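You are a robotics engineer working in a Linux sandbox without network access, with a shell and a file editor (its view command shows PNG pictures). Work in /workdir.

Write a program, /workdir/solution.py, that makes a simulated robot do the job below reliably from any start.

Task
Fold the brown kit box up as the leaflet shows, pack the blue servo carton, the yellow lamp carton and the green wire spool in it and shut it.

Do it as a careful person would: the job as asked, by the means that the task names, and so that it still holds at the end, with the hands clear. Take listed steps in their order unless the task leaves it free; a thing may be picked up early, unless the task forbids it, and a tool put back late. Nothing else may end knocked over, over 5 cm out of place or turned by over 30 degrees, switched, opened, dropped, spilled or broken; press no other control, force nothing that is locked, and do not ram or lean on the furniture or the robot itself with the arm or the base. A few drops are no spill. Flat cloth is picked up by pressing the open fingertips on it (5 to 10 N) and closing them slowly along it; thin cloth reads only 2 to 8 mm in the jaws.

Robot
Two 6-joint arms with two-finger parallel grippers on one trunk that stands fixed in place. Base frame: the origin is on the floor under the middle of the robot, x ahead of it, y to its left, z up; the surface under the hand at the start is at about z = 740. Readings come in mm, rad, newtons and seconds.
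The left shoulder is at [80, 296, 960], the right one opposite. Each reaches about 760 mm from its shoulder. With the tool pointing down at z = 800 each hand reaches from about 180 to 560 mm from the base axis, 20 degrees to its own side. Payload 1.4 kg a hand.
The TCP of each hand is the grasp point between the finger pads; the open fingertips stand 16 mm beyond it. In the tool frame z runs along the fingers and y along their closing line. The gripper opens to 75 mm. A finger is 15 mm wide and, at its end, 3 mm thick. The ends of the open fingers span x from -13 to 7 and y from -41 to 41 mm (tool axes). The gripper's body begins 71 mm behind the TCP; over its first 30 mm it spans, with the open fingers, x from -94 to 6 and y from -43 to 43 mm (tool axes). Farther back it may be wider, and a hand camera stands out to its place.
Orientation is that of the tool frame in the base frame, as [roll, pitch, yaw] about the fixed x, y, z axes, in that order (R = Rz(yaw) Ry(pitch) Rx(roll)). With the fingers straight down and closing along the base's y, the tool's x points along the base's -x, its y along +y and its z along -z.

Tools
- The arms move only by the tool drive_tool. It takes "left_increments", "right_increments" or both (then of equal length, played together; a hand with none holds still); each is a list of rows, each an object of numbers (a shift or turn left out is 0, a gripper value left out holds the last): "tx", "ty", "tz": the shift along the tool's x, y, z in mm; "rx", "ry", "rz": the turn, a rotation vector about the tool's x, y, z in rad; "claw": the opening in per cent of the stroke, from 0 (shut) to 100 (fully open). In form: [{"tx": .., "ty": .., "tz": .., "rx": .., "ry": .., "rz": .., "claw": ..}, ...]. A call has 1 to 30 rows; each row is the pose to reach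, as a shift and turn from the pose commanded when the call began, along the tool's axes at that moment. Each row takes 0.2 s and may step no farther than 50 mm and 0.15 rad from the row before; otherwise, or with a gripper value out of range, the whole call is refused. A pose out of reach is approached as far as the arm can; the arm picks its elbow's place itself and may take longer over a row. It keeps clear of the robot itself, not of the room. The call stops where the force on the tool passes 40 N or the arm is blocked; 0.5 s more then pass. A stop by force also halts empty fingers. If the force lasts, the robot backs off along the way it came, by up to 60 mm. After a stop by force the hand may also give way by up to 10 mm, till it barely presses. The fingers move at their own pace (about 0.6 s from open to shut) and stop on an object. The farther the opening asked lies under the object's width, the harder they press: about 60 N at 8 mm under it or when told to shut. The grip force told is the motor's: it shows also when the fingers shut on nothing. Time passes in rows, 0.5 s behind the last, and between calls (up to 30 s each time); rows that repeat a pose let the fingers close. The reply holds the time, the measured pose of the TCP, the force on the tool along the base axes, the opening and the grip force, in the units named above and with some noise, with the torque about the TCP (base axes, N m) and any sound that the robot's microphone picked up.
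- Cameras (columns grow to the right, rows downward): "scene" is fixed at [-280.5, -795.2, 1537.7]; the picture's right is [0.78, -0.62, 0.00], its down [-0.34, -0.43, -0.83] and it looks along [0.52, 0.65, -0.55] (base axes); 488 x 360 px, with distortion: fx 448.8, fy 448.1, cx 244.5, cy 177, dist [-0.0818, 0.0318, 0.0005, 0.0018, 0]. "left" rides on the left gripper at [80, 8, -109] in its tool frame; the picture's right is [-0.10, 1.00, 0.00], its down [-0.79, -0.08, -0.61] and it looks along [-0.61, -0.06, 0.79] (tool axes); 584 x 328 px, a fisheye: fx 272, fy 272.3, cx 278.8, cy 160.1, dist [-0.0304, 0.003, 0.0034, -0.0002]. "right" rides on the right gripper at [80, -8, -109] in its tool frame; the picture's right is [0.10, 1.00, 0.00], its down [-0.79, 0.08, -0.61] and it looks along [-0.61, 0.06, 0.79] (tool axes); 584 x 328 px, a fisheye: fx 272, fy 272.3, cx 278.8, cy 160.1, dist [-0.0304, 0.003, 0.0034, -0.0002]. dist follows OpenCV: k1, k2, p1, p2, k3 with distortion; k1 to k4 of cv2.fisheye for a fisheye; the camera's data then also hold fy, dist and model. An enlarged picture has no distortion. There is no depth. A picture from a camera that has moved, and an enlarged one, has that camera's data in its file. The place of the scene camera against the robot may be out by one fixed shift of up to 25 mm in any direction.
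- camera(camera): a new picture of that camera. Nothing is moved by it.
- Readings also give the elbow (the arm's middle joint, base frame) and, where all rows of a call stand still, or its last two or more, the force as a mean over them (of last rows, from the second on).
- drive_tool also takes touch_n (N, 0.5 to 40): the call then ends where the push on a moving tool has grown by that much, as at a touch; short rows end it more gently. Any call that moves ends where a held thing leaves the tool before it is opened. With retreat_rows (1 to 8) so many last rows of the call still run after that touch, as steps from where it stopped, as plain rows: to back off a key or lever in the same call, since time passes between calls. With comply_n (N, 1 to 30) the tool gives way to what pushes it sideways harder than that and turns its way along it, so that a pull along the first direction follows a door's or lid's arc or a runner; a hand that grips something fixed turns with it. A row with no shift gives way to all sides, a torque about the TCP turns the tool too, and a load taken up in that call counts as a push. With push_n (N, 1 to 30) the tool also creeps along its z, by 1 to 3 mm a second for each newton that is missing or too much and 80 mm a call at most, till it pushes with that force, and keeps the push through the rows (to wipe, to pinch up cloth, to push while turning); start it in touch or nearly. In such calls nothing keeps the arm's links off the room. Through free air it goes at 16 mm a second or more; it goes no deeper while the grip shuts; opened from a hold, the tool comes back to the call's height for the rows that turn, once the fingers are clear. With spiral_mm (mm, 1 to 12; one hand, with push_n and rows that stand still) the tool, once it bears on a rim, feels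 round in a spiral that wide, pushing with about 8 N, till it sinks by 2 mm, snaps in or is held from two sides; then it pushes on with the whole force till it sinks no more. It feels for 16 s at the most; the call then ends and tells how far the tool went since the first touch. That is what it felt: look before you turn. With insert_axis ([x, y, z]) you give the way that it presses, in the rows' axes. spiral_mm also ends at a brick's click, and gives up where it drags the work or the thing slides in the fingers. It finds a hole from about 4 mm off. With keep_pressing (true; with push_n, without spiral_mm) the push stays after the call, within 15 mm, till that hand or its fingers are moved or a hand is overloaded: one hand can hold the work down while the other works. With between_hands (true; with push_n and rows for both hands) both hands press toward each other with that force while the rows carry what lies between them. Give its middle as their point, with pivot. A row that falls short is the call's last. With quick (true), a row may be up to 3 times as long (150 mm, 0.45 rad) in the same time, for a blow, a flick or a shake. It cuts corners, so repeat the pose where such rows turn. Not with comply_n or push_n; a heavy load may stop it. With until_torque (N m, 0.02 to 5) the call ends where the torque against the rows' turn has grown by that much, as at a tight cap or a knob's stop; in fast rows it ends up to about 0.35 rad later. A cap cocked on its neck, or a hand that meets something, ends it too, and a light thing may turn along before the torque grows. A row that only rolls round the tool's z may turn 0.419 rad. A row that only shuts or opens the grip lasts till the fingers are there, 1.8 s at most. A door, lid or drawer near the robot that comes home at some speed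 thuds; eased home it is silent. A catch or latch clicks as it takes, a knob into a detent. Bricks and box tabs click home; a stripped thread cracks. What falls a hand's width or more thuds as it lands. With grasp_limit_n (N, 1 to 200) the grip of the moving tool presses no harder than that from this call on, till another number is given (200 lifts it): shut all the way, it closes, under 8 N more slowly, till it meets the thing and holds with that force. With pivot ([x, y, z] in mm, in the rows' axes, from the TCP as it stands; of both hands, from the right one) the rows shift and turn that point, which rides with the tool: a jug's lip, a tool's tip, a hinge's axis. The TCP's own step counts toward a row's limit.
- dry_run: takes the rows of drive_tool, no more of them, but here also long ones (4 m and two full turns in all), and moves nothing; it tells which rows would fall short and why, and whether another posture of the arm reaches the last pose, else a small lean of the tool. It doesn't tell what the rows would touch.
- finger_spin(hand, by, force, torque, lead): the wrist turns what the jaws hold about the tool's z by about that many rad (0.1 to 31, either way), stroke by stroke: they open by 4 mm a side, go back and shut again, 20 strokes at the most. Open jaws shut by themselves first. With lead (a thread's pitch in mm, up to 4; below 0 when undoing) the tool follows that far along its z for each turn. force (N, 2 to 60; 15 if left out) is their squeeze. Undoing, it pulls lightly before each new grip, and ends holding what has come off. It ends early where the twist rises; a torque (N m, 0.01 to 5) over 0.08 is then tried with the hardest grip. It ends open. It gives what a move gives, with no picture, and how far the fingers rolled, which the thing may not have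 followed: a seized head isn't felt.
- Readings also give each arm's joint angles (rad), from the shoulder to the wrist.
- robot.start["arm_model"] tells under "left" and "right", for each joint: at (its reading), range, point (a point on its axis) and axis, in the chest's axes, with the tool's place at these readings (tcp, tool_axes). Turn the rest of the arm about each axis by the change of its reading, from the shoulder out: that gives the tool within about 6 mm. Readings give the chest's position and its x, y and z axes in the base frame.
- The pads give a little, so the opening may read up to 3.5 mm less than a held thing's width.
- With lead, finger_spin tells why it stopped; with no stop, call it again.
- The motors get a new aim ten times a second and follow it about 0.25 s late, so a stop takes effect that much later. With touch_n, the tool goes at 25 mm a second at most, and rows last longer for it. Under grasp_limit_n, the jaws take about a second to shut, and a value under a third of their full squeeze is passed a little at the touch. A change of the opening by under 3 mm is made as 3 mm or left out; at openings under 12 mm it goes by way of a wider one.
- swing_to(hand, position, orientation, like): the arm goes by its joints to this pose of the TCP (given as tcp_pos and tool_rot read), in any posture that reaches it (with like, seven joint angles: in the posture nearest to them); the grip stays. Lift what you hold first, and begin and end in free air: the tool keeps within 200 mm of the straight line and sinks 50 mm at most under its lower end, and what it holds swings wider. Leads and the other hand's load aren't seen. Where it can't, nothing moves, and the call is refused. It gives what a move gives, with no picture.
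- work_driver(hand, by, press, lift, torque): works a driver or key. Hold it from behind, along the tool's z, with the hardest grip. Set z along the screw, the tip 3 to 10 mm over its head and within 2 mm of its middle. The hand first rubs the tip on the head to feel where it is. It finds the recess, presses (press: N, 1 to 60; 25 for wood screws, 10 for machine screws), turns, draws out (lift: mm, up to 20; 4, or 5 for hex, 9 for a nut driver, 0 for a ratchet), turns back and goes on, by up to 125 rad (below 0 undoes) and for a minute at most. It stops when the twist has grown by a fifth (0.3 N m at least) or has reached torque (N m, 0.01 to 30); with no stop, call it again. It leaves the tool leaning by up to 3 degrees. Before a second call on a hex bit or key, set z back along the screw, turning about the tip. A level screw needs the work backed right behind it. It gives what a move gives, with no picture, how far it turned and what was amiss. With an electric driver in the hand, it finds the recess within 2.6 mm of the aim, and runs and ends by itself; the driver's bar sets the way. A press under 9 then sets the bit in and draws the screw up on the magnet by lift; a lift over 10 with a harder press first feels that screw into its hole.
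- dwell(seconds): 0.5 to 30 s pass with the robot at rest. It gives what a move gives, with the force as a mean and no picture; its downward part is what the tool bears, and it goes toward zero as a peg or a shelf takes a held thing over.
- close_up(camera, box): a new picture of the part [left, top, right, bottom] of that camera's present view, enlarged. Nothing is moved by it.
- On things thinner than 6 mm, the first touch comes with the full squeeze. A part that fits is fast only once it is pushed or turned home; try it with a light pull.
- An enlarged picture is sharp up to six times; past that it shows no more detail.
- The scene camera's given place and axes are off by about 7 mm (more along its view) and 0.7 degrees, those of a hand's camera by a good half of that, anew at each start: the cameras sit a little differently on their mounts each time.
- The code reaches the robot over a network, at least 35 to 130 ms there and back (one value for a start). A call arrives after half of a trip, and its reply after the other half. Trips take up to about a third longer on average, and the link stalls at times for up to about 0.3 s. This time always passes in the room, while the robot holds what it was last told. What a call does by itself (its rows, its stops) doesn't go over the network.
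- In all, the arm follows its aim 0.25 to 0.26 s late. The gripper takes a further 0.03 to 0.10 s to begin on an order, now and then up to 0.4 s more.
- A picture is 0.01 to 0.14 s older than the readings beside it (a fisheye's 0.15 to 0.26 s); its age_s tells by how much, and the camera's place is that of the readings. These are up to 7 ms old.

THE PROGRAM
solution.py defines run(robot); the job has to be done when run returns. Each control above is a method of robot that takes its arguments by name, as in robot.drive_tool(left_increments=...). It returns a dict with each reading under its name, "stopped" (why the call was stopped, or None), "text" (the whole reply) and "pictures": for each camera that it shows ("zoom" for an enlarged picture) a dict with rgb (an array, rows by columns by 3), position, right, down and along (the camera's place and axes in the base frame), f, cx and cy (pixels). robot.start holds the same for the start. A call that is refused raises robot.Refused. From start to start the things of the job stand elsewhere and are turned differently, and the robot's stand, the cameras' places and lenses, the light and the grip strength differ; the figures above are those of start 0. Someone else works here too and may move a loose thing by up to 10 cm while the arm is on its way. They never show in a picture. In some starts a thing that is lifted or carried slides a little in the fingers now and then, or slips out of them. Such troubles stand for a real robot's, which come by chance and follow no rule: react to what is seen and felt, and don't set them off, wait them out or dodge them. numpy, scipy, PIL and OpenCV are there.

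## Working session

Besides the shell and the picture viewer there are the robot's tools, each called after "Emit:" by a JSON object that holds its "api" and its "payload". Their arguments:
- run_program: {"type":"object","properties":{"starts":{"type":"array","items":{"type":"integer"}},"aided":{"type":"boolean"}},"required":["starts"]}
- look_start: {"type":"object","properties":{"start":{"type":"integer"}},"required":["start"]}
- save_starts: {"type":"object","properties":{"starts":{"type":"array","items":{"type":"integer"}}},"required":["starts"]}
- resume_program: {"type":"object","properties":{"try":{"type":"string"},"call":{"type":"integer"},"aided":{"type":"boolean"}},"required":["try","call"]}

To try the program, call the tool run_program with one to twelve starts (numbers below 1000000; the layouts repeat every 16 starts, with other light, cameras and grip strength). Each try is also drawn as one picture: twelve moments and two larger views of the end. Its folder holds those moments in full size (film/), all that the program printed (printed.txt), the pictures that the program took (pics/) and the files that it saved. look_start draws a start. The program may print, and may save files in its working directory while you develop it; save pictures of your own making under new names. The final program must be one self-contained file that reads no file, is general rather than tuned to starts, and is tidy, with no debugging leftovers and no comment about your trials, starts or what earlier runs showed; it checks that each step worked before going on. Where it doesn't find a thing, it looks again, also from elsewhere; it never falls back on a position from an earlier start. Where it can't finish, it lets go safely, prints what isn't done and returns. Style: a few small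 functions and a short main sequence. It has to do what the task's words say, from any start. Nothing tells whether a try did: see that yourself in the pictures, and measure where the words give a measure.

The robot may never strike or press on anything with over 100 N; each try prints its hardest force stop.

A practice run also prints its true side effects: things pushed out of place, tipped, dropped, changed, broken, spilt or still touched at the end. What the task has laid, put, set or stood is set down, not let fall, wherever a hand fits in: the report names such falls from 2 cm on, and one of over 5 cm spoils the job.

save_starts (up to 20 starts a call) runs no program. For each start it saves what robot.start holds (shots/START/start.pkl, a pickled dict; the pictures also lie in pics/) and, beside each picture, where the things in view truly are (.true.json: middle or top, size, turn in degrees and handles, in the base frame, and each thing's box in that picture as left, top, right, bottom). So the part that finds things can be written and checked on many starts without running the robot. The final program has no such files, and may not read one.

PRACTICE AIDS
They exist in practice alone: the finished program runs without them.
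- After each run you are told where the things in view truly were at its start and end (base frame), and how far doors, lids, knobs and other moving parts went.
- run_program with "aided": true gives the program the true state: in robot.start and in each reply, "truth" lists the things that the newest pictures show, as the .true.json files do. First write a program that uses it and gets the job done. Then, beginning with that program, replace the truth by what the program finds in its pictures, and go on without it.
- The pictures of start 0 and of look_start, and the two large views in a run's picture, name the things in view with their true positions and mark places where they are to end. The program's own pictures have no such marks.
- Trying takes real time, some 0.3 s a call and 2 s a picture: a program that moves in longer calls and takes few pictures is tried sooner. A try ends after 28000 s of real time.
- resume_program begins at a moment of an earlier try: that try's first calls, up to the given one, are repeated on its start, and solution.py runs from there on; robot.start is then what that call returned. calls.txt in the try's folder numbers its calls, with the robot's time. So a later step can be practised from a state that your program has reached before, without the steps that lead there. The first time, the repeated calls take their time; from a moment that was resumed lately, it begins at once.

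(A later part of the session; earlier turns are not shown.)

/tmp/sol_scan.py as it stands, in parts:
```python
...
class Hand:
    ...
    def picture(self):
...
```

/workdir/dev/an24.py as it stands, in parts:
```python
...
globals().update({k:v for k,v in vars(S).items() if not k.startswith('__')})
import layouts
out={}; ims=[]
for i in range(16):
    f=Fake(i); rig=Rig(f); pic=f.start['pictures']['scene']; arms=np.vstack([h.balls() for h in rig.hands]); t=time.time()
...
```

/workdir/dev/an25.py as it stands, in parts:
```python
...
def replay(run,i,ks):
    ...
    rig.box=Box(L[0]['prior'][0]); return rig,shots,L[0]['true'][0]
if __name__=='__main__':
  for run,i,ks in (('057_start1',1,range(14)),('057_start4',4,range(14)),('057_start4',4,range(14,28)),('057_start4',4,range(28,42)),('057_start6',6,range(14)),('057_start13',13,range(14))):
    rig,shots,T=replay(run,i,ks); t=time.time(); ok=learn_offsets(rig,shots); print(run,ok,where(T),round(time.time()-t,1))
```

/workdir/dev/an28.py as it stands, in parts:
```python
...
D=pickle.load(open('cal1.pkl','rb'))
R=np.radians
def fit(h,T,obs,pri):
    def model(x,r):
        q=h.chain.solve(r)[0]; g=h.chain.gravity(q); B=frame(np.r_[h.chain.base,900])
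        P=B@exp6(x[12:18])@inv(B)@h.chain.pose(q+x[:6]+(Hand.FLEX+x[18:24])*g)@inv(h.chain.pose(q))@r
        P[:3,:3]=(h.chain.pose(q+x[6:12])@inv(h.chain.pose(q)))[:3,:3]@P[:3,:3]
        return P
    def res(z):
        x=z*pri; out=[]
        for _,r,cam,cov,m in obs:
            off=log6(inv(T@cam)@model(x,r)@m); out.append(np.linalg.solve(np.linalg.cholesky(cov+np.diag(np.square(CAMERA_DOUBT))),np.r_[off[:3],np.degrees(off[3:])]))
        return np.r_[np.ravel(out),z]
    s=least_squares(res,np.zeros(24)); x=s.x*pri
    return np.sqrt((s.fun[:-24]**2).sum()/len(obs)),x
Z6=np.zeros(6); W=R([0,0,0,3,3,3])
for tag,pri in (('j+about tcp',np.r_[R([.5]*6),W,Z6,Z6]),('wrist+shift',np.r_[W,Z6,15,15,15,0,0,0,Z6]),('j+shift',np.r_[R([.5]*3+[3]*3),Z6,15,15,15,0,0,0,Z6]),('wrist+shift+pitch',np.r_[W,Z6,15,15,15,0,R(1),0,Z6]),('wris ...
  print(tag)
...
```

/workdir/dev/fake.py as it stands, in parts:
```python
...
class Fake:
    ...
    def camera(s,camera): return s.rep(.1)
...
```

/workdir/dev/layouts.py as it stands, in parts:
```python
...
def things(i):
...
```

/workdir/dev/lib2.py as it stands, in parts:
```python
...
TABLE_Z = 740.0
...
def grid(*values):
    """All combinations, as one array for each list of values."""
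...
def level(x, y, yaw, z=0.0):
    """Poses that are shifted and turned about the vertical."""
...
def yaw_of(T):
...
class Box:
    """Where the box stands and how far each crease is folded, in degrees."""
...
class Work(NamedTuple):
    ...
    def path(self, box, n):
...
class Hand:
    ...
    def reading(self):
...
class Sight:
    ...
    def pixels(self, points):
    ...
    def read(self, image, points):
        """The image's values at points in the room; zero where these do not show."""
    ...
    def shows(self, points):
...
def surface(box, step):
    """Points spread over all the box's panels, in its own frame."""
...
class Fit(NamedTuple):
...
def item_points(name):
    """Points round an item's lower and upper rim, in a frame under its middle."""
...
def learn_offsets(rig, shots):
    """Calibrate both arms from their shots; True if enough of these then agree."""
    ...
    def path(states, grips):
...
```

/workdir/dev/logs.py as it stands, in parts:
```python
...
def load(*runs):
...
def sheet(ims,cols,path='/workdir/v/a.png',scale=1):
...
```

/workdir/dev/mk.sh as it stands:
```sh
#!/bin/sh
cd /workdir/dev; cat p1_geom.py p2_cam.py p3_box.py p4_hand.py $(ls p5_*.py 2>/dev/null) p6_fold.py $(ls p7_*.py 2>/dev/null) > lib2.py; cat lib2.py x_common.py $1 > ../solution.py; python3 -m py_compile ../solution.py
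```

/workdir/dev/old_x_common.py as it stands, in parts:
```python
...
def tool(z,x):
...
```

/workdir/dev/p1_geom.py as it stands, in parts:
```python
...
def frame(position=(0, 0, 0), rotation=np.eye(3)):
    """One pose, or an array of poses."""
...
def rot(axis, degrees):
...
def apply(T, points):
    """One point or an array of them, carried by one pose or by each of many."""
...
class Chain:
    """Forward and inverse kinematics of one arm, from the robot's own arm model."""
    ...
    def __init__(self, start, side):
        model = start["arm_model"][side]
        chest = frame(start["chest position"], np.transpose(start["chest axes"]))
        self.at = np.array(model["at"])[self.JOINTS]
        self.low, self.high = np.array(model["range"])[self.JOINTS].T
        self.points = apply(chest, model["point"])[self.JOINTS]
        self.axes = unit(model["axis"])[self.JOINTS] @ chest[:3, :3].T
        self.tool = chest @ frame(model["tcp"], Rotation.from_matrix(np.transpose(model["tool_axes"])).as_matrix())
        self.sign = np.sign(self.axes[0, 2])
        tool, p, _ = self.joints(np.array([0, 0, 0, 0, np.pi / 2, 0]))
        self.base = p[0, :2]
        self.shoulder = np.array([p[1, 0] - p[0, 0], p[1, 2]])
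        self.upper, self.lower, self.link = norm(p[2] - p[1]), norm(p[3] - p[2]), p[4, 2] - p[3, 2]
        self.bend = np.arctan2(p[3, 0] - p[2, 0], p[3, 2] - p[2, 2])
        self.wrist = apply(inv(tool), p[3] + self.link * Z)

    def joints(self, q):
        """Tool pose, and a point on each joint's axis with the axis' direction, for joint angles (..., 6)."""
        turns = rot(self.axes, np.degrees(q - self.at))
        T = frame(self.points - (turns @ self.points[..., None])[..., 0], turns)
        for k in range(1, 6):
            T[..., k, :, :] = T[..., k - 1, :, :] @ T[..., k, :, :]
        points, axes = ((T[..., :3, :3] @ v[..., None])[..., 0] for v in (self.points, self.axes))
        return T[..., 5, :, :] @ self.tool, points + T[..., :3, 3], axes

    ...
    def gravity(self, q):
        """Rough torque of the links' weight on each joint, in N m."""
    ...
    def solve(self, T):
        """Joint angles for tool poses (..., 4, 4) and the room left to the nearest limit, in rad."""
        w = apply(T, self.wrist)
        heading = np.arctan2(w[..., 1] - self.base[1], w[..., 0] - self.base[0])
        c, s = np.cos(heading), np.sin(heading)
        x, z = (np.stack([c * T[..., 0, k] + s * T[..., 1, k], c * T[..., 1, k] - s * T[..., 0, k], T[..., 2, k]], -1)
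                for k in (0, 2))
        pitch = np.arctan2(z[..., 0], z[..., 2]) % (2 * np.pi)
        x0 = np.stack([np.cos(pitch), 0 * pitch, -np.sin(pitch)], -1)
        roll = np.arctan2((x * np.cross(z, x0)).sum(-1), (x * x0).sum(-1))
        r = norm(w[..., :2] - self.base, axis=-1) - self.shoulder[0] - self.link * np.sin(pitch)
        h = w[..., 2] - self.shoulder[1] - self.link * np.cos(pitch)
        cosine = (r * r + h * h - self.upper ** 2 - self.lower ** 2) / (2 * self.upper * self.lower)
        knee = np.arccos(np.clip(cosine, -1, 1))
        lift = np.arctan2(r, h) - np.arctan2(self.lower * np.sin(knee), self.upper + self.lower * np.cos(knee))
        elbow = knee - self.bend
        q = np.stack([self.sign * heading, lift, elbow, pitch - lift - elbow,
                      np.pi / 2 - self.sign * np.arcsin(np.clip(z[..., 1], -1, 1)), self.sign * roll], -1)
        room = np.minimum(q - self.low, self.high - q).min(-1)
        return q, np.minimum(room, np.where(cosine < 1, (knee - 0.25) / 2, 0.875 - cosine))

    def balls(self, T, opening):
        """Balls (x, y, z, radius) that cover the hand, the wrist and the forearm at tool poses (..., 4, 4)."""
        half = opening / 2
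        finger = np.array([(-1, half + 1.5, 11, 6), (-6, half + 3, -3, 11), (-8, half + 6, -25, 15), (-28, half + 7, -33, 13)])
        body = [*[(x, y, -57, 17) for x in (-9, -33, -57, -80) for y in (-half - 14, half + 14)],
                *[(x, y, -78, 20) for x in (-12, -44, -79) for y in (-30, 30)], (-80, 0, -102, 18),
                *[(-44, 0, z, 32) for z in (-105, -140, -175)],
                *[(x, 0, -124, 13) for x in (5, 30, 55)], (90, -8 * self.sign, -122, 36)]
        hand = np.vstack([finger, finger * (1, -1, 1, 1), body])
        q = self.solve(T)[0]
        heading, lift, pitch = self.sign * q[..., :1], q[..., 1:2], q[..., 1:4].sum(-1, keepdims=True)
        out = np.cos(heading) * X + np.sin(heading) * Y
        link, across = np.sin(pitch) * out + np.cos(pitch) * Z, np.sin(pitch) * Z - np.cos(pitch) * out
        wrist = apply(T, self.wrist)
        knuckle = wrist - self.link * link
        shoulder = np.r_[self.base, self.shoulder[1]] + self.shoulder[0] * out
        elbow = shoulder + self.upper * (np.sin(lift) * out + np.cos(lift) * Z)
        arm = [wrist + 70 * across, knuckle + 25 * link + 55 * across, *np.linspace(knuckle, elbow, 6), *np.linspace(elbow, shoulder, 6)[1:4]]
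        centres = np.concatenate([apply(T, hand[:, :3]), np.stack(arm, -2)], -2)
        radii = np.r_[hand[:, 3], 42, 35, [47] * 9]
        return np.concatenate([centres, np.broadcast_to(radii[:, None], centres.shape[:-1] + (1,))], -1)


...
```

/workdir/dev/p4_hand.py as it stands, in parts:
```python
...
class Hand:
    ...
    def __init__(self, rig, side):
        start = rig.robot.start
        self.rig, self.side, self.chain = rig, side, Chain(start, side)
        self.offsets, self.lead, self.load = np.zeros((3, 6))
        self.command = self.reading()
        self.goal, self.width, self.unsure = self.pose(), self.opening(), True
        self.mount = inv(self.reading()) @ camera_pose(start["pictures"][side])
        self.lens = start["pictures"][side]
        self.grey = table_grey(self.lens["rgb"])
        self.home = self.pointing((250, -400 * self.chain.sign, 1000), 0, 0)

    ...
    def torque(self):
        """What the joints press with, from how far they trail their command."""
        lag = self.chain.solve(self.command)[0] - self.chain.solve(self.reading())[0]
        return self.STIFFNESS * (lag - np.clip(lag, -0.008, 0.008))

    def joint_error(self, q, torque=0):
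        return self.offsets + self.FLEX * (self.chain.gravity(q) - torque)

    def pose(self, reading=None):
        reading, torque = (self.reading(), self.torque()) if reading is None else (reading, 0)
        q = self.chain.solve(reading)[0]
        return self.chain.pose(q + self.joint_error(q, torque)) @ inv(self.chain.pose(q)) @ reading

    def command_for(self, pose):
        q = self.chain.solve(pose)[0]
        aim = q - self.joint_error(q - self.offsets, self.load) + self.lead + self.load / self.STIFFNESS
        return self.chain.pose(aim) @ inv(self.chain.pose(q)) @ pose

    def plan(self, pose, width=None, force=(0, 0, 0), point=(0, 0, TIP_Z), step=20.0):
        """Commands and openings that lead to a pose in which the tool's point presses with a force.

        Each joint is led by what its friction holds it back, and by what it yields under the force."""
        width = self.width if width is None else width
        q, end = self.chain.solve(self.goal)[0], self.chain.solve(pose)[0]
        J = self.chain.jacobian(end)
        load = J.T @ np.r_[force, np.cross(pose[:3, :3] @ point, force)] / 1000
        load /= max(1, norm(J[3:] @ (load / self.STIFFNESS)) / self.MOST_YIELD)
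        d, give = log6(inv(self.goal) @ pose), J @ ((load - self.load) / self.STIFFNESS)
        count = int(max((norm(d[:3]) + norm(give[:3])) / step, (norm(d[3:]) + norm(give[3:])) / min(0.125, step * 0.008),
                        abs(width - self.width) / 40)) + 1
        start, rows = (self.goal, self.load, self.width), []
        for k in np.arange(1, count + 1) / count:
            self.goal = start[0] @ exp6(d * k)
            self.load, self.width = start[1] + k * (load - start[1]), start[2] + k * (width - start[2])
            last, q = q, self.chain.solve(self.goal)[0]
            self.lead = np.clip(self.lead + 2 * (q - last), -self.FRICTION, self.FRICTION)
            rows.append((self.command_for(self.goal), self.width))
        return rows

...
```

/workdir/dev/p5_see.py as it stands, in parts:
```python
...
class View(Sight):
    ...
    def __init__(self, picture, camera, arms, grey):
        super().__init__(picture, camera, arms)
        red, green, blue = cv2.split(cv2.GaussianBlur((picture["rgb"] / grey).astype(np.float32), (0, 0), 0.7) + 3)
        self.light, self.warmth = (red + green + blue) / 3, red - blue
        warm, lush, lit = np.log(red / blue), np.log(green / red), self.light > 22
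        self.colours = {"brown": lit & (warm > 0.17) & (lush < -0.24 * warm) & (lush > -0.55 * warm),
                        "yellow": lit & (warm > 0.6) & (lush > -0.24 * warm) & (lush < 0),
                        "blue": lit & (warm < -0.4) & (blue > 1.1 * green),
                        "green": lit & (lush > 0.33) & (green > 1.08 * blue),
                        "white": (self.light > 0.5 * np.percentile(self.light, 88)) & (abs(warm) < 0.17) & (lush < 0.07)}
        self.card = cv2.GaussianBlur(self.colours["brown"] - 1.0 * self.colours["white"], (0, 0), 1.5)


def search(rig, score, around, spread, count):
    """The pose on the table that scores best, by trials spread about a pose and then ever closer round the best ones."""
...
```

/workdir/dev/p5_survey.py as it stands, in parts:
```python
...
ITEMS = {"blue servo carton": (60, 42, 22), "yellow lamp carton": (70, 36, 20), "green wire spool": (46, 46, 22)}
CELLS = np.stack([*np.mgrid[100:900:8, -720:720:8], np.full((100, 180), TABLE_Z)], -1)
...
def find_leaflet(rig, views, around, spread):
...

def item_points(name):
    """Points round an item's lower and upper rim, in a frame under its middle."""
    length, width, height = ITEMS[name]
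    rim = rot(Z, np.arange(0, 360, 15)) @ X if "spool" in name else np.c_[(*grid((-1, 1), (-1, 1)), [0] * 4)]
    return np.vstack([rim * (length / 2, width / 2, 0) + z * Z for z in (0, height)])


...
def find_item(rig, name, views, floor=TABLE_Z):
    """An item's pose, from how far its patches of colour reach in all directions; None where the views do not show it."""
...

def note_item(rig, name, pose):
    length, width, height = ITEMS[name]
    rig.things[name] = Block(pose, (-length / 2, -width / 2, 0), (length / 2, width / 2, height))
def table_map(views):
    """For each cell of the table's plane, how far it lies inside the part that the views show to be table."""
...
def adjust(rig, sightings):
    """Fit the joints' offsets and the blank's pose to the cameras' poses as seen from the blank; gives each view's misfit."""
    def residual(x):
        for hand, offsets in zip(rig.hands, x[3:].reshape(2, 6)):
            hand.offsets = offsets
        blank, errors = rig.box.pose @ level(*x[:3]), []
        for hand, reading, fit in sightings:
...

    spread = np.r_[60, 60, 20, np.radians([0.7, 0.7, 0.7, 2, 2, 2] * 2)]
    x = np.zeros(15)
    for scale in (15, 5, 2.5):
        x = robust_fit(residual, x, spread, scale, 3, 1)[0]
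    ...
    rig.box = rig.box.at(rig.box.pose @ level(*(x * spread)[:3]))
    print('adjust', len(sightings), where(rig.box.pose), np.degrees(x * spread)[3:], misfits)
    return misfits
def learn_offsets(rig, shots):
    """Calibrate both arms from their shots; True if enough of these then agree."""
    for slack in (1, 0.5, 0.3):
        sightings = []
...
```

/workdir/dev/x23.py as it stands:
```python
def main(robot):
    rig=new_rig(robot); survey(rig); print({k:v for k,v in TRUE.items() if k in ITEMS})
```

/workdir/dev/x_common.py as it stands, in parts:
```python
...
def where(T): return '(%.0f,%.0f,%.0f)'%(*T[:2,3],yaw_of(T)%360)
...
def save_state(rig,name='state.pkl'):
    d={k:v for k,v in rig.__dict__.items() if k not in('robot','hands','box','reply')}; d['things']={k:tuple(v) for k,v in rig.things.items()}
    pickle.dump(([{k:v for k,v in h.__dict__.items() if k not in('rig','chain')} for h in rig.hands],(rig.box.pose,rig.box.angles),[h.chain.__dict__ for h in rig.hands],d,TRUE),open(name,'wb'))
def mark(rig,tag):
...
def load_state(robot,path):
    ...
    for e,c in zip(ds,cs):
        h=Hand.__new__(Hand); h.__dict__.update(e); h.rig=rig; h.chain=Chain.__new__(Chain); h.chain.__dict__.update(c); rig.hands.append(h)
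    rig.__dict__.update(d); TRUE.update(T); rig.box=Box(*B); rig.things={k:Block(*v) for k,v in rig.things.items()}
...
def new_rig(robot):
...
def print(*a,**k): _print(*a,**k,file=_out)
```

```bash
cd /workdir/dev; python - <<'E'
s=open('an28.py').read()
i=s.index("for tag,pri in")
s=s[:i]+'''for tag,pri in (('j+shift+pitch',np.r_[R([.4]*3+[3]*3),Z6,15,15,15,R(.5),R(1),0,Z6]),):
  for i,(T,obs) in D.items():
    rig=S.new_rig(Fake(i))
    for h in rig.hands:
        o=[a for a in obs if a[0]==h.side]
        m,x,model=fit(h,T,o,pri); sel=np.r_[np.degrees(x[:12]),x[12:15],np.degrees(x[15:18]),x[18:]*1000][pri>0]
        print('  ',i,h.side[0],round(m,1),sel,'start err',(model(x,h.reading())-h.reading())[:3,3],'mean err',np.mean([(model(x,a[1])-a[1])[:3,3] for a in o],0))
'''
s=s.replace("/len(obs)),x\n","/len(obs)),x,model\n")
open('an28.py','w').write(s)
E
OMP_NUM_THREADS=1 python an28.py; python - <<'E'
import pickle
for i in (1,4,6,13):
    s=pickle.load(open(f'/workdir/shots/{i}/start.pkl','rb')); print(s['chest position'],s['chest axes'])
E
```

```text
   1 l 1.3 [ 0.3 -0.1 -0.2 -1.2  1.2  1.8 -3.  -1.9 -1.8  0.1 -0.9] start err [-3.4  0.5 -0.6] mean err [-2.1 -1.9  1. ]
   1 r 1.3 [-0.1  0.3  0.1 -0.3 -0.3 -0.2  4.5 -0.4 -1.7  0.  -1.1] start err [ 1.6 -1.8 -2.3] mean err [ 1.3 -1.4 -1.7]
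   4 l 1.5 [-0.2  0.1 -0.   1.5 -2.2 -4.  11.9  2.6 -3.3 -0.1 -0.8] start err [ 0.5  7.9 -1.6] mean err [ 3.7  7.  -6. ]
   4 r 1.3 [  0.   -0.   -0.4  -5.9   0.2  -1.8 -23.1   2.6   1.6  -0.   -0.6] start err [ 0.   3.5 -0.4] mean err [-2.7  9.4  2.1]
   6 l 1.9 [-0.2  0.4 -0.3 -0.8 -1.1 -2.3  0.1 -0.9  0.   0.2 -1.1] start err [-0.3 -2.4  0.9] mean err [-0.5 -1.9 -0.8]
   6 r 1.5 [ 0.1  0.3 -0.1 -1.5 -1.5  3.2 -2.1 -5.7  0.6 -0.4 -1.1] start err [-4.2  2.8 -2.5] mean err [-3.5 -0.2 -0.9]
   13 l 1.4 [ 0.3  0.2 -0.2 -0.8  0.   0.5  1.2  1.4 -1.4  0.1 -0.9] start err [-0.5 -1.5 -3. ] mean err [-1.   0.4 -2.5]
   13 r 1.4 [-0.2  0.1 -0.1  2.  -0.8 -1.4 12.1 -2.2 -1.1 -0.2 -0.6] start err [ 0.5 -2.2  0.2] mean err [ 2.4 -6.2 -0.9]
[0.0, -0.1, 959.8] [[1.0, -0.0002, 0.0], [0.0002, 1.0, 0.0], [0.0, 0.0, 1.0]]
[0.0, 0.0, 959.9] [[1.0, 0.0, 0.0], [0.0, 1.0, 0.0], [0.0, 0.0, 1.0]]
[-0.1, -0.2, 959.9] [[1.0, -0.0002, 0.0], [0.0002, 1.0, 0.0], [0.0, 0.0, 1.0]]
[0.2, 0.1, 960.2] [[1.0, 0.0, 0.0], [0.0, 1.0, 0.0], [0.0, 0.0, 1.0]]
```

```bash
cd /workdir/dev; python - <<'E'
s=open('p1_geom.py').read()
s=s.replace('''        self.sign = np.sign(self.axes[0, 2])
''','''        self.sign, self.offsets, self.stand = np.sign(self.axes[0, 2]), np.zeros(6), np.eye(4)
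''')
s=s.replace('''    def joints(self, q):''','''    def correct(self, offsets, shift, lean):
        """Give the joints offsets and the stand a lean, such that the tool lies by this shift from where it read at the start."""
        self.offsets, self.stand = offsets, np.eye(4)
        self.stand = frame(self.tool[:3, 3] + shift, rot(Y, lean)) @ frame(-self.pose(self.at)[:3, 3])

    def joints(self, q):''')
s=s.replace('''np.degrees(q - self.at))
        T = frame(self.points - (turns @ self.points[..., None])[..., 0], turns)
        for k in range(1, 6):
            T[..., k, :, :] = T[..., k - 1, :, :] @ T[..., k, :, :]
''','''np.degrees(q + self.offsets - self.at))
        T = frame(self.points - (turns @ self.points[..., None])[..., 0], turns)
        for k in range(6):
            T[..., k, :, :] = (T[..., k - 1, :, :] if k else self.stand) @ T[..., k, :, :]
''')
s=s.replace('''        w = apply(T, self.wrist)
''','''        T = inv(self.stand) @ T
        w = apply(T, self.wrist)
''')
s=s.replace("self.sign * roll], -1)\n","self.sign * roll], -1) - self.offsets\n")
s=s.replace("        q = self.solve(T)[0]\n        heading, lift","        q = self.solve(T)[0] + self.offsets\n        heading, lift")
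s=s.replace("        wrist = apply(T, self.wrist)\n","        wrist = apply(inv(self.stand), apply(T, self.wrist))\n")
s=s.replace("np.stack(arm, -2)], -2)","apply(self.stand, np.stack(arm, -2))], -2)")
open('p1_geom.py','w').write(s)
s=open('p4_hand.py').read()
s=s.replace('''self.rig, self.side, self.chain = rig, side, Chain(start, side)
        self.offsets, self.lead, self.load = np.zeros((3, 6))''','''self.rig, self.side, self.nominal, self.chain = rig, side, Chain(start, side), Chain(start, side)
        self.lead, self.load = np.zeros((2, 6))''')
s=s.replace("lag = self.chain.solve(self.command)[0] - self.chain.solve(self.reading())[0]","lag = self.nominal.solve(self.command)[0] - self.nominal.solve(self.reading())[0]")
i=s.index('    def joint_error('); j=s.index('    def plan(')
s=s[:i]+'''    def pose(self, reading=None):
        """The true pose now, or for an earlier reading in free air."""
        reading, torque = (self.reading(), self.torque()) if reading is None else (reading, 0)
        q = self.nominal.solve(reading)[0]
        return self.chain.pose(q + self.FLEX * (self.chain.gravity(q) - torque)) @ inv(self.nominal.pose(q)) @ reading

    def command_for(self, pose):
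        q = self.chain.solve(pose)[0]
        aim = q - self.FLEX * (self.chain.gravity(q) - self.load) + self.lead + self.load / self.STIFFNESS
        return self.nominal.pose(aim) @ inv(self.chain.pose(q)) @ pose

'''+s[j:]
open('p4_hand.py','w').write(s)
s=open('p5_survey.py').read()
s=s.replace('''        for hand, offsets in zip(rig.hands, x[3:].reshape(2, 6)):
            hand.offsets = offsets
''','''        for hand, own in zip(rig.hands, x[4:].reshape(2, 9)):
            hand.chain.correct(np.radians(own[:6]), own[6:], x[3])
''')
s=s.replace('''    spread = np.r_[60, 60, 20, np.radians([0.7, 0.7, 0.7, 2, 2, 2] * 2)]
    x = np.zeros(15)
''','''    spread = np.r_[60, 60, 20, 1, [0.3, 0.3, 0.3, 3, 3, 3, 3, 3, 3] * 2]
    x = 0 * spread
''').replace("np.degrees(x * spread)[3:]","(x * spread)[3:]").replace("Fit the joints' offsets and the blank's pose","Fit the arms' errors and the blank's pose")
s=s.replace("for slack in (1, 0.5, 0.3):","for slack in (1, 0.4):")
open('p5_survey.py','w').write(s)
s=open('x_common.py').read()
s=s.replace("if k not in('rig','chain')}","if k not in('rig','chain','nominal')}").replace("h.chain.__dict__.update(c); rig.hands.append(h)","h.chain.__dict__.update(c); h.nominal=copy(h.chain); h.nominal.offsets=np.zeros(6); h.nominal.stand=np.eye(4); rig.hands.append(h)")
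open('x_common.py','w').write(s)
s=open('an25.py').read()
s=s.replace("print(run,ok,where(T),round(time.time()-t,1))","""print(run,ok,where(T),round(time.time()-t,1)); V=[v for *_,v in shots]
    for h,r,v in shots: v.camera=h.pose(r)@h.mount
    for n in ITEMS: find_item(rig,n,V); print('    true',layouts.things(i)[n]['centre'],layouts.things(i)[n]['yaw'])
    print(where(find_leaflet(rig,V,pickle.load(open('leaflets.pkl','rb'))[i],(130,130,20))))
    m=table_map(V); im=np.dstack([np.clip(m*2+60*(m>0),0,255)]*3).astype('u1')
    for p in apply(rig.box.pose,surface(rig.box,21)): im[tuple(((p-CELLS[0,0])[:2]/8).astype(int))]=(255,0,0)
    ims.append(im)
  sheet(ims,2,scale=3)""").replace("if __name__=='__main__':","import layouts\nif __name__=='__main__':\n  ims=[]").replace("('057_start4',4,range(14,28)),('057_start4',4,range(28,42)),","")
open('an25.py','w').write(s)
E
./mk.sh x23.py; OMP_NUM_THREADS=1 python an25.py
```

```text
adjust 13 (489,-45,172) [-1.   0.2 -0.  -0.1 -1.2  1.2  1.9 -2.8  0.9  1.7 -0.   0.2  0.  -0.2 -0.3 -0.2  2.8 -0.8  1.4] [1.4 0.9 0.6 1.4 1.5 1.6 1.6 1.3 1.3 1.  1.2 1.6 1.6]
adjust 14 (489,-45,172) [-1.   0.2 -0.  -0.1 -1.3  1.2  1.9 -2.8  0.9  1.6 -0.   0.2  0.  -0.2 -0.3 -0.2  2.8 -0.9  1.4] [1.5 1.  0.5 1.4 1.3 1.5 1.5 1.6 1.3 1.3 1.  1.2 1.6 1.5]
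057_start1 True (490,-44,172) 10.2
item blue servo carton 1 [ 176.9 -488.4] 12.0 15.8
    true [516.0, 226.0, 751.0] -73.0
item yellow lamp carton 6 [593.  304.5] 79.0 3.6
    true [592.0, 302.0, 750.0] 87.0
item green wire spool 5 [716.3 175.1] -21.0 7.8
    true [703.0, 174.0, 751.0] 74.0
(691,-131,261)
adjust 13 (349,-174,99) [-0.7  0.  -0.1 -0.   1.5 -2.2 -3.8 -0.2  1.   1.6  0.   0.  -0.2 -6.1  0.4 -1.7  0.1 -1.   3.5] [0.5 1.9 1.3 1.  1.2 0.7 1.5 1.3 1.7 1.5 1.2 1.3 1.7]
adjust 14 (350,-174,99) [-0.7 -0.  -0.1 -0.   1.5 -2.2 -3.8 -0.2  1.1  1.6 -0.  -0.  -0.2 -6.1  0.3 -1.8  0.2 -1.1  3. ] [0.6 1.9 1.3 1.  1.2 0.7 1.3 1.5 1.4 1.3 1.2 1.1 1.2 1.6]
057_start4 True (353,-169,99) 9.5
item blue servo carton 3 [553.9  83.4] 10.0 4.2
    true [555.0, 88.0, 751.0] 178.0
item yellow lamp carton 5 [603.3 -64.7] -76.0 3.8
    true [606.0, -60.0, 750.0] -84.0
item green wire spool 2 [456.3  17.7] -63.0 4.6
    true [462.0, 25.0, 751.0] 73.0
(425,-340,216)
adjust 14 (330,-1,154) [-1.1 -0.   0.3 -0.2 -0.8 -0.9 -2.3  1.8 -3.4  2.7  0.1  0.4 -0.  -1.4 -1.3  3.2 -1.8  3.4  1.7] [2.1 2.2 2.1 1.7 1.2 1.8 2.7 2.1 1.5 1.6 1.5 0.9 1.7 2.2]
adjust 14 (330,-1,154) [-1.1 -0.   0.3 -0.2 -0.8 -0.9 -2.3  1.8 -3.3  2.7  0.1  0.4 -0.  -1.4 -1.3  3.2 -1.8  3.3  1.7] [2.1 2.2 2.1 1.7 1.3 1.8 2.7 2.1 1.5 1.6 1.5 0.9 1.7 2.2]
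057_start6 True (330,0,154) 9.8
item blue servo carton 7 [562.7 169. ] -55.0 4.2
    true [562.0, 170.0, 751.0] 124.0
item yellow lamp carton 3 [433.7 297.6] -102.0 3.9
    true [436.0, 298.0, 750.0] -97.0
item green wire spool 3 [446.8 219.4] 8.0 4.0
    true [446.0, 217.0, 751.0] -89.0
(540,-131,261)
adjust 14 (272,-162,140) [-0.7  0.1  0.1 -0.1 -0.9  0.2  0.5 -1.4 -0.8  0.9  0.   0.1 -0.1  2.1 -0.7 -1.5  1.4  0.8  3.2] [2.1 1.5 1.7 1.2 1.2 1.7 1.1 1.7 1.2 2.7 1.  1.2 2.  1. ]
adjust 14 (272,-162,140) [-0.8  0.1  0.1 -0.1 -0.9  0.2  0.5 -1.5 -0.8  0.8  0.   0.2 -0.1  2.1 -0.7 -1.5  1.5  0.8  3.2] [2.1 1.5 1.7 1.1 1.2 1.6 0.7 1.7 1.3 2.5 0.9 1.1 1.8 1. ]
057_start13 True (274,-165,140) 9.7
item blue servo carton 4 [ 516.  -145.5] -56.0 3.5
    true [517.0, -147.0, 751.0] -57.0
item yellow lamp carton 4 [531.5  38.2] 97.0 6.3
    true [533.0, 35.0, 750.0] 95.0
item green wire spool 8 [ 472.8 -223.1] -46.0 6.4
    true [473.0, -219.0, 751.0] -54.0
(295,-395,214)
```

View /workdir/v/a.png

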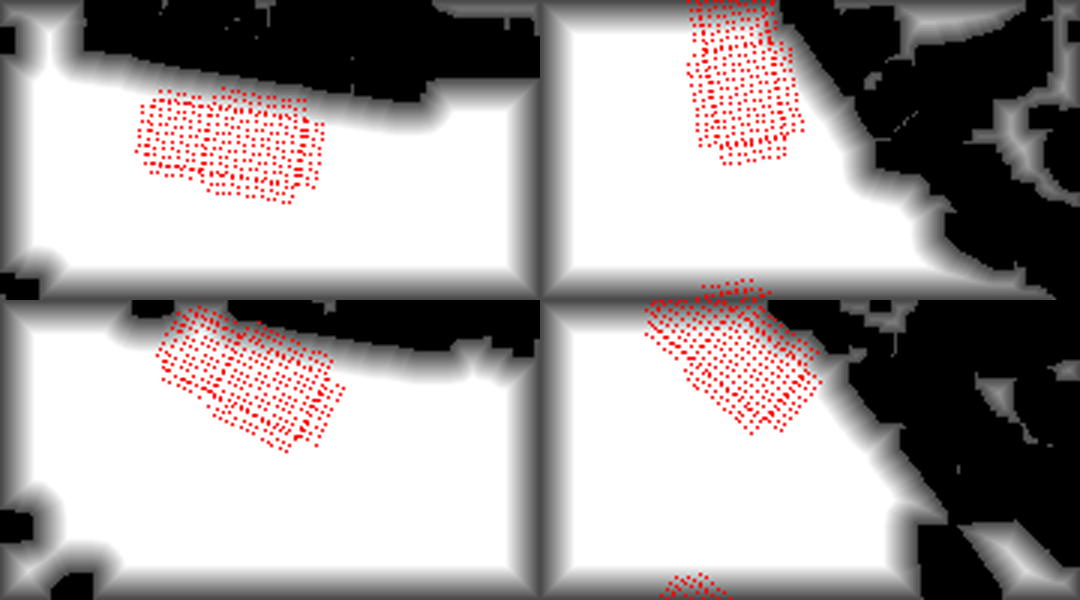

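```bash
cd /workdir/dev; cat > an29.py <<'E'
from an25 import *
S.print=lambda *a:None
import os
def calibrated(run,i):
    f=f'cal_{run}.pkl'; rig,shots,T=replay(run,i,range(14))
    if not os.path.exists(f): learn_offsets(rig,shots); pickle.dump(([h.pose(r)@h.mount for h,r,v in shots],rig.box.pose),open(f,'wb'))
    C,B=pickle.load(open(f,'rb')); V=[v for *_,v in shots]
    for v,c in zip(V,C): v.camera=T@inv(B)@c
    rig.box=Box(T); return rig,V
RUNS=(('057_start1',1),('057_start4',4),('057_start6',6),('057_start13',13))
if __name__=='__main__':
  ims=[]
  for n in ITEMS:
   for run,i in RUNS:
    rig,V=calibrated(run,i); t=layouts.things(i)[n]; P=level(*t['centre'][:2],t['yaw'],740); pts=apply(P,item_points(n))
    W=sorted([v for v in V if v.shows(pts).all()],key=lambda v:norm(v.camera[:3,3]-P[:3,3]))
    for v in (W[0],W[-1]):
        c=v.pixels(pts).mean(0); r=np.ptp(v.pixels(pts),axis=0).max()*.7; k=95/r; M=np.array([[k,0,95-k*c[0]],[0,k,95-k*c[1]]])
        im=cv2.warpAffine(v.picture['rgb'],M,(190,190),flags=cv2.INTER_CUBIC); m=cv2.warpAffine(v.colours[n.split()[0]].astype('u1'),M,(190,190),flags=cv2.INTER_NEAREST)
        cv2.drawContours(im,cv2.findContours(m,cv2.RETR_LIST,cv2.CHAIN_APPROX_NONE)[0],-1,(255,0,255),1)
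        for u in (v.pixels(pts)-c)*k+95: cv2.circle(im,tuple(int(a) for a in u),2,(255,0,0),-1)
        ims.append(im)
  sheet(ims,8)
E
OMP_NUM_THREADS=1 python an29.py
```

```text
(no output)
```

View /workdir/v/a.png

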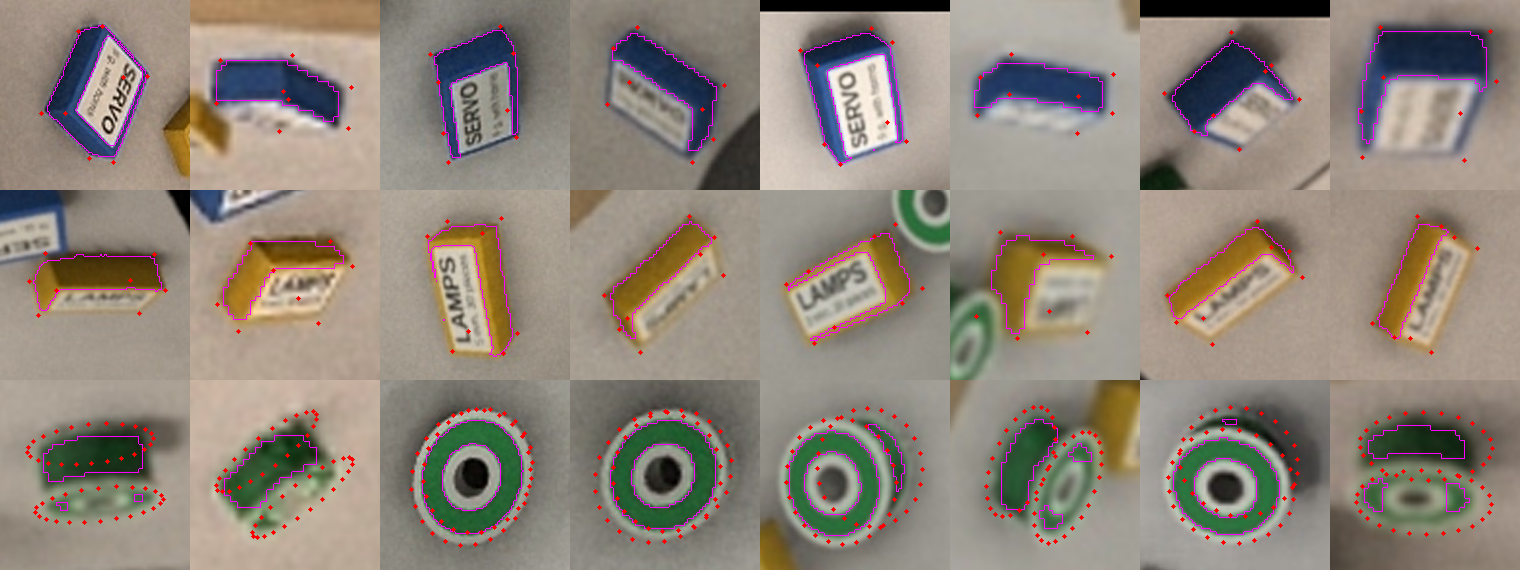

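```bash
cd /workdir/dev; python - <<'E'
s=open('p5_see.py').read()
s=s.replace('''lit & (warm > 0.6) & (lush > -0.24 * warm) & (lush < 0),''','''lit & (warm > 0.3) & (lush > 0.02 - 0.24 * warm) & (lush < 0),''')
s=s.replace('''lit & (warm < -0.4) & (blue > 1.1 * green),''','''lit & (warm < -0.17) & (blue > 1.05 * green),''')
s=s.replace('''lit & (lush > 0.33) & (green > 1.08 * blue),''','''lit & (lush > 0.24) & (green > 1.08 * blue),''')
s=s.replace("(abs(warm) < 0.17) & (lush < 0.07)","(abs(warm) < 0.17) & (lush < 0.045)")
open('p5_see.py','w').write(s)
s=open('p5_survey.py').read()
i=s.index('def item_points('); j=s.index('def note_item(')
s=s[:i]+'''def coloured_rims(name):
    """Points round the lower and upper rim of an item's coloured part, in a frame under its middle."""
    length, width, height = ITEMS[name]
    rim = 0.83 * rot(Z, np.arange(0, 360, 15)) @ X if "spool" in name else np.c_[(*grid((-1, 1), (-1, 1)), [0] * 4)]
    return np.vstack([rim * (length / 2, width / 2, 0) + z * Z for z in (1, height)])


def whole_patch(view, colour, point):
    """The pixels of a colour round a point; None if they are few, or cut off by an arm or the picture's rim."""
    _, labels = cv2.connectedComponents(cv2.dilate(view.colours[colour].astype(np.uint8), np.ones((5, 5), np.uint8)))
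    near = view.read(labels, point + np.c_[(*grid(*[np.arange(-36, 37, 3)] * 2), np.zeros(625))])
    patch = np.isin(labels, np.flatnonzero(np.bincount(near, near > 0) > 20))
    if (patch & view.colours[colour]).sum() < 60 or not view.clear[patch].all():
        return None
    return np.argwhere(patch & view.colours[colour])[:, ::-1]


def find_item(rig, name, views, floor=TABLE_Z):
    """An item's pose, from how far its patch of colour reaches in all directions; None where the views do not show it."""
    colour, rims, cells = name.split()[0], coloured_rims(name), CELLS + 12 * Z
    votes = sum(view.read(view.colours[colour], cells) for view in views) / (sum(view.shows(cells) for view in views) + 0.2 * len(views))
    ways, votes = (rot(Z, np.arange(0, 360, 15)) @ X)[:, :2].T, cv2.blur(votes, (7, 7))
    for _ in range(3):
        spot = cells.reshape(-1, 3)[votes.argmax()]
        votes[norm(cells - spot, axis=-1) < 90] = 0
        patches = [(norm(view.camera[:3, 3] - spot) / view.picture["f"], view, (patch @ ways).max(0))
                   for view in views for patch in [whole_patch(view, colour, spot)] if patch is not None]

        def misfit(poses):
            return np.mean([size * abs((view.pixels(apply(poses, rims)) @ ways).max(-2) - reach).mean(-1)
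                            for size, view, reach in sorted(patches, key=lambda patch: patch[0])[:2]], 0)

        if patches:
            pose = search(rig, lambda poses: -misfit(poses), level(*spot[:2], 0, floor), (30, 30, 90), 1000)
            print('item', name, len(patches), where(pose), misfit(pose).round(1))
            if misfit(pose) < 4.5:
                return pose
    return None


'''+s[j:]
open('p5_survey.py','w').write(s)
E
./mk.sh x23.py; sed -i 's/item_points/coloured_rims/' an29.py; cat > an30.py <<'E'
from an29 import *
ims=[]
for run,i in RUNS:
    rig,V=calibrated(run,i)
    for n in ITEMS:
        t=layouts.things(i)[n]; P=level(*t['centre'][:2],t['yaw'],740); S.print=lambda *a:print(*a[2:],end=' | '); p=find_item(rig,n,V); print(i,n[:5],p is not None and where(inv(P)@p))
        S.print=lambda *a:None; E=[]
        for v in V:
            p=find_item(rig,n,[v])
            if p is not None: d=inv(P)@p; E.append((int(norm(v.camera[:3,3]-P[:3,3])),int(norm(d[:2,3])),int((yaw_of(d)+90)%180-90)*('spool' not in n)))
        print('     ',*sorted(E))
    m=table_map(V); ims.append(np.dstack([np.clip(m*2+60*(m>0),0,255)]*3).astype('u1'))
sheet(ims,4,scale=2)
E
OMP_NUM_THREADS=1 python an30.py
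```

```text
5 (515,227,285) 0.8 | 1 blue  (-1,-1,358)
      (321, 2, 0) (425, 1, -5) (553, 9, -10) (580, 4, 0) (707, 4, -8)
6 (592,304,84) 2.2 | 1 yello (2,0,357)
      (327, 2, -13) (399, 3, -2) (557, 3, -12) (652, 8, -11) (667, 2, -7)
5 (703,176,4) 1.0 | 1 green (2,1,290)
      (404, 2, 0) (407, 1, 0) (559, 1, 0) (588, 3, 0) (617, 5, 0)
3 (556,89,358) 1.6 | 4 blue  (-1,-1,180)
      (347, 1, 0) (543, 1, 3) (550, 2, 1)
5 (609,-59,273) 3.8 | 4 yello (-1,3,357)
      (305, 5, 0) (374, 3, 25) (438, 2, 10)
2 (462,25,299) 0.6 | 4 green (0,0,226)
      (262, 0, 0) (324, 0, 0)
7 (560,170,303) 1.4 | 6 blue  (1,2,179)
      (303, 1, 0) (438, 6, 1) (450, 2, 1) (507, 6, 0) (524, 4, 0) (655, 4, 3)
3 (436,302,260) 4.2 | 6 yello (-3,-1,357)
      (375, 6, -5) (388, 2, -6)
3 (446,219,336) 1.6 | 6 green (-2,0,65)
      (328, 3, 0) (363, 3, 0) (506, 0, 0)
4 (519,-148,125) 1.3 | 13 blue  (2,1,182)
      (335, 3, 0) (402, 3, 0) (432, 3, 1) (433, 3, 0)
4 (535,33,276) 7.3 | 13 yello False
     
8 (471,-221,343) 0.5 | 13 green (0,-2,37)
      (239, 1, 0) (320, 2, 0) (356, 3, 0) (374, 5, 0) (385, 8, 0) (399, 3, 0) (428, 3, 0) (457, 3, 0)
```

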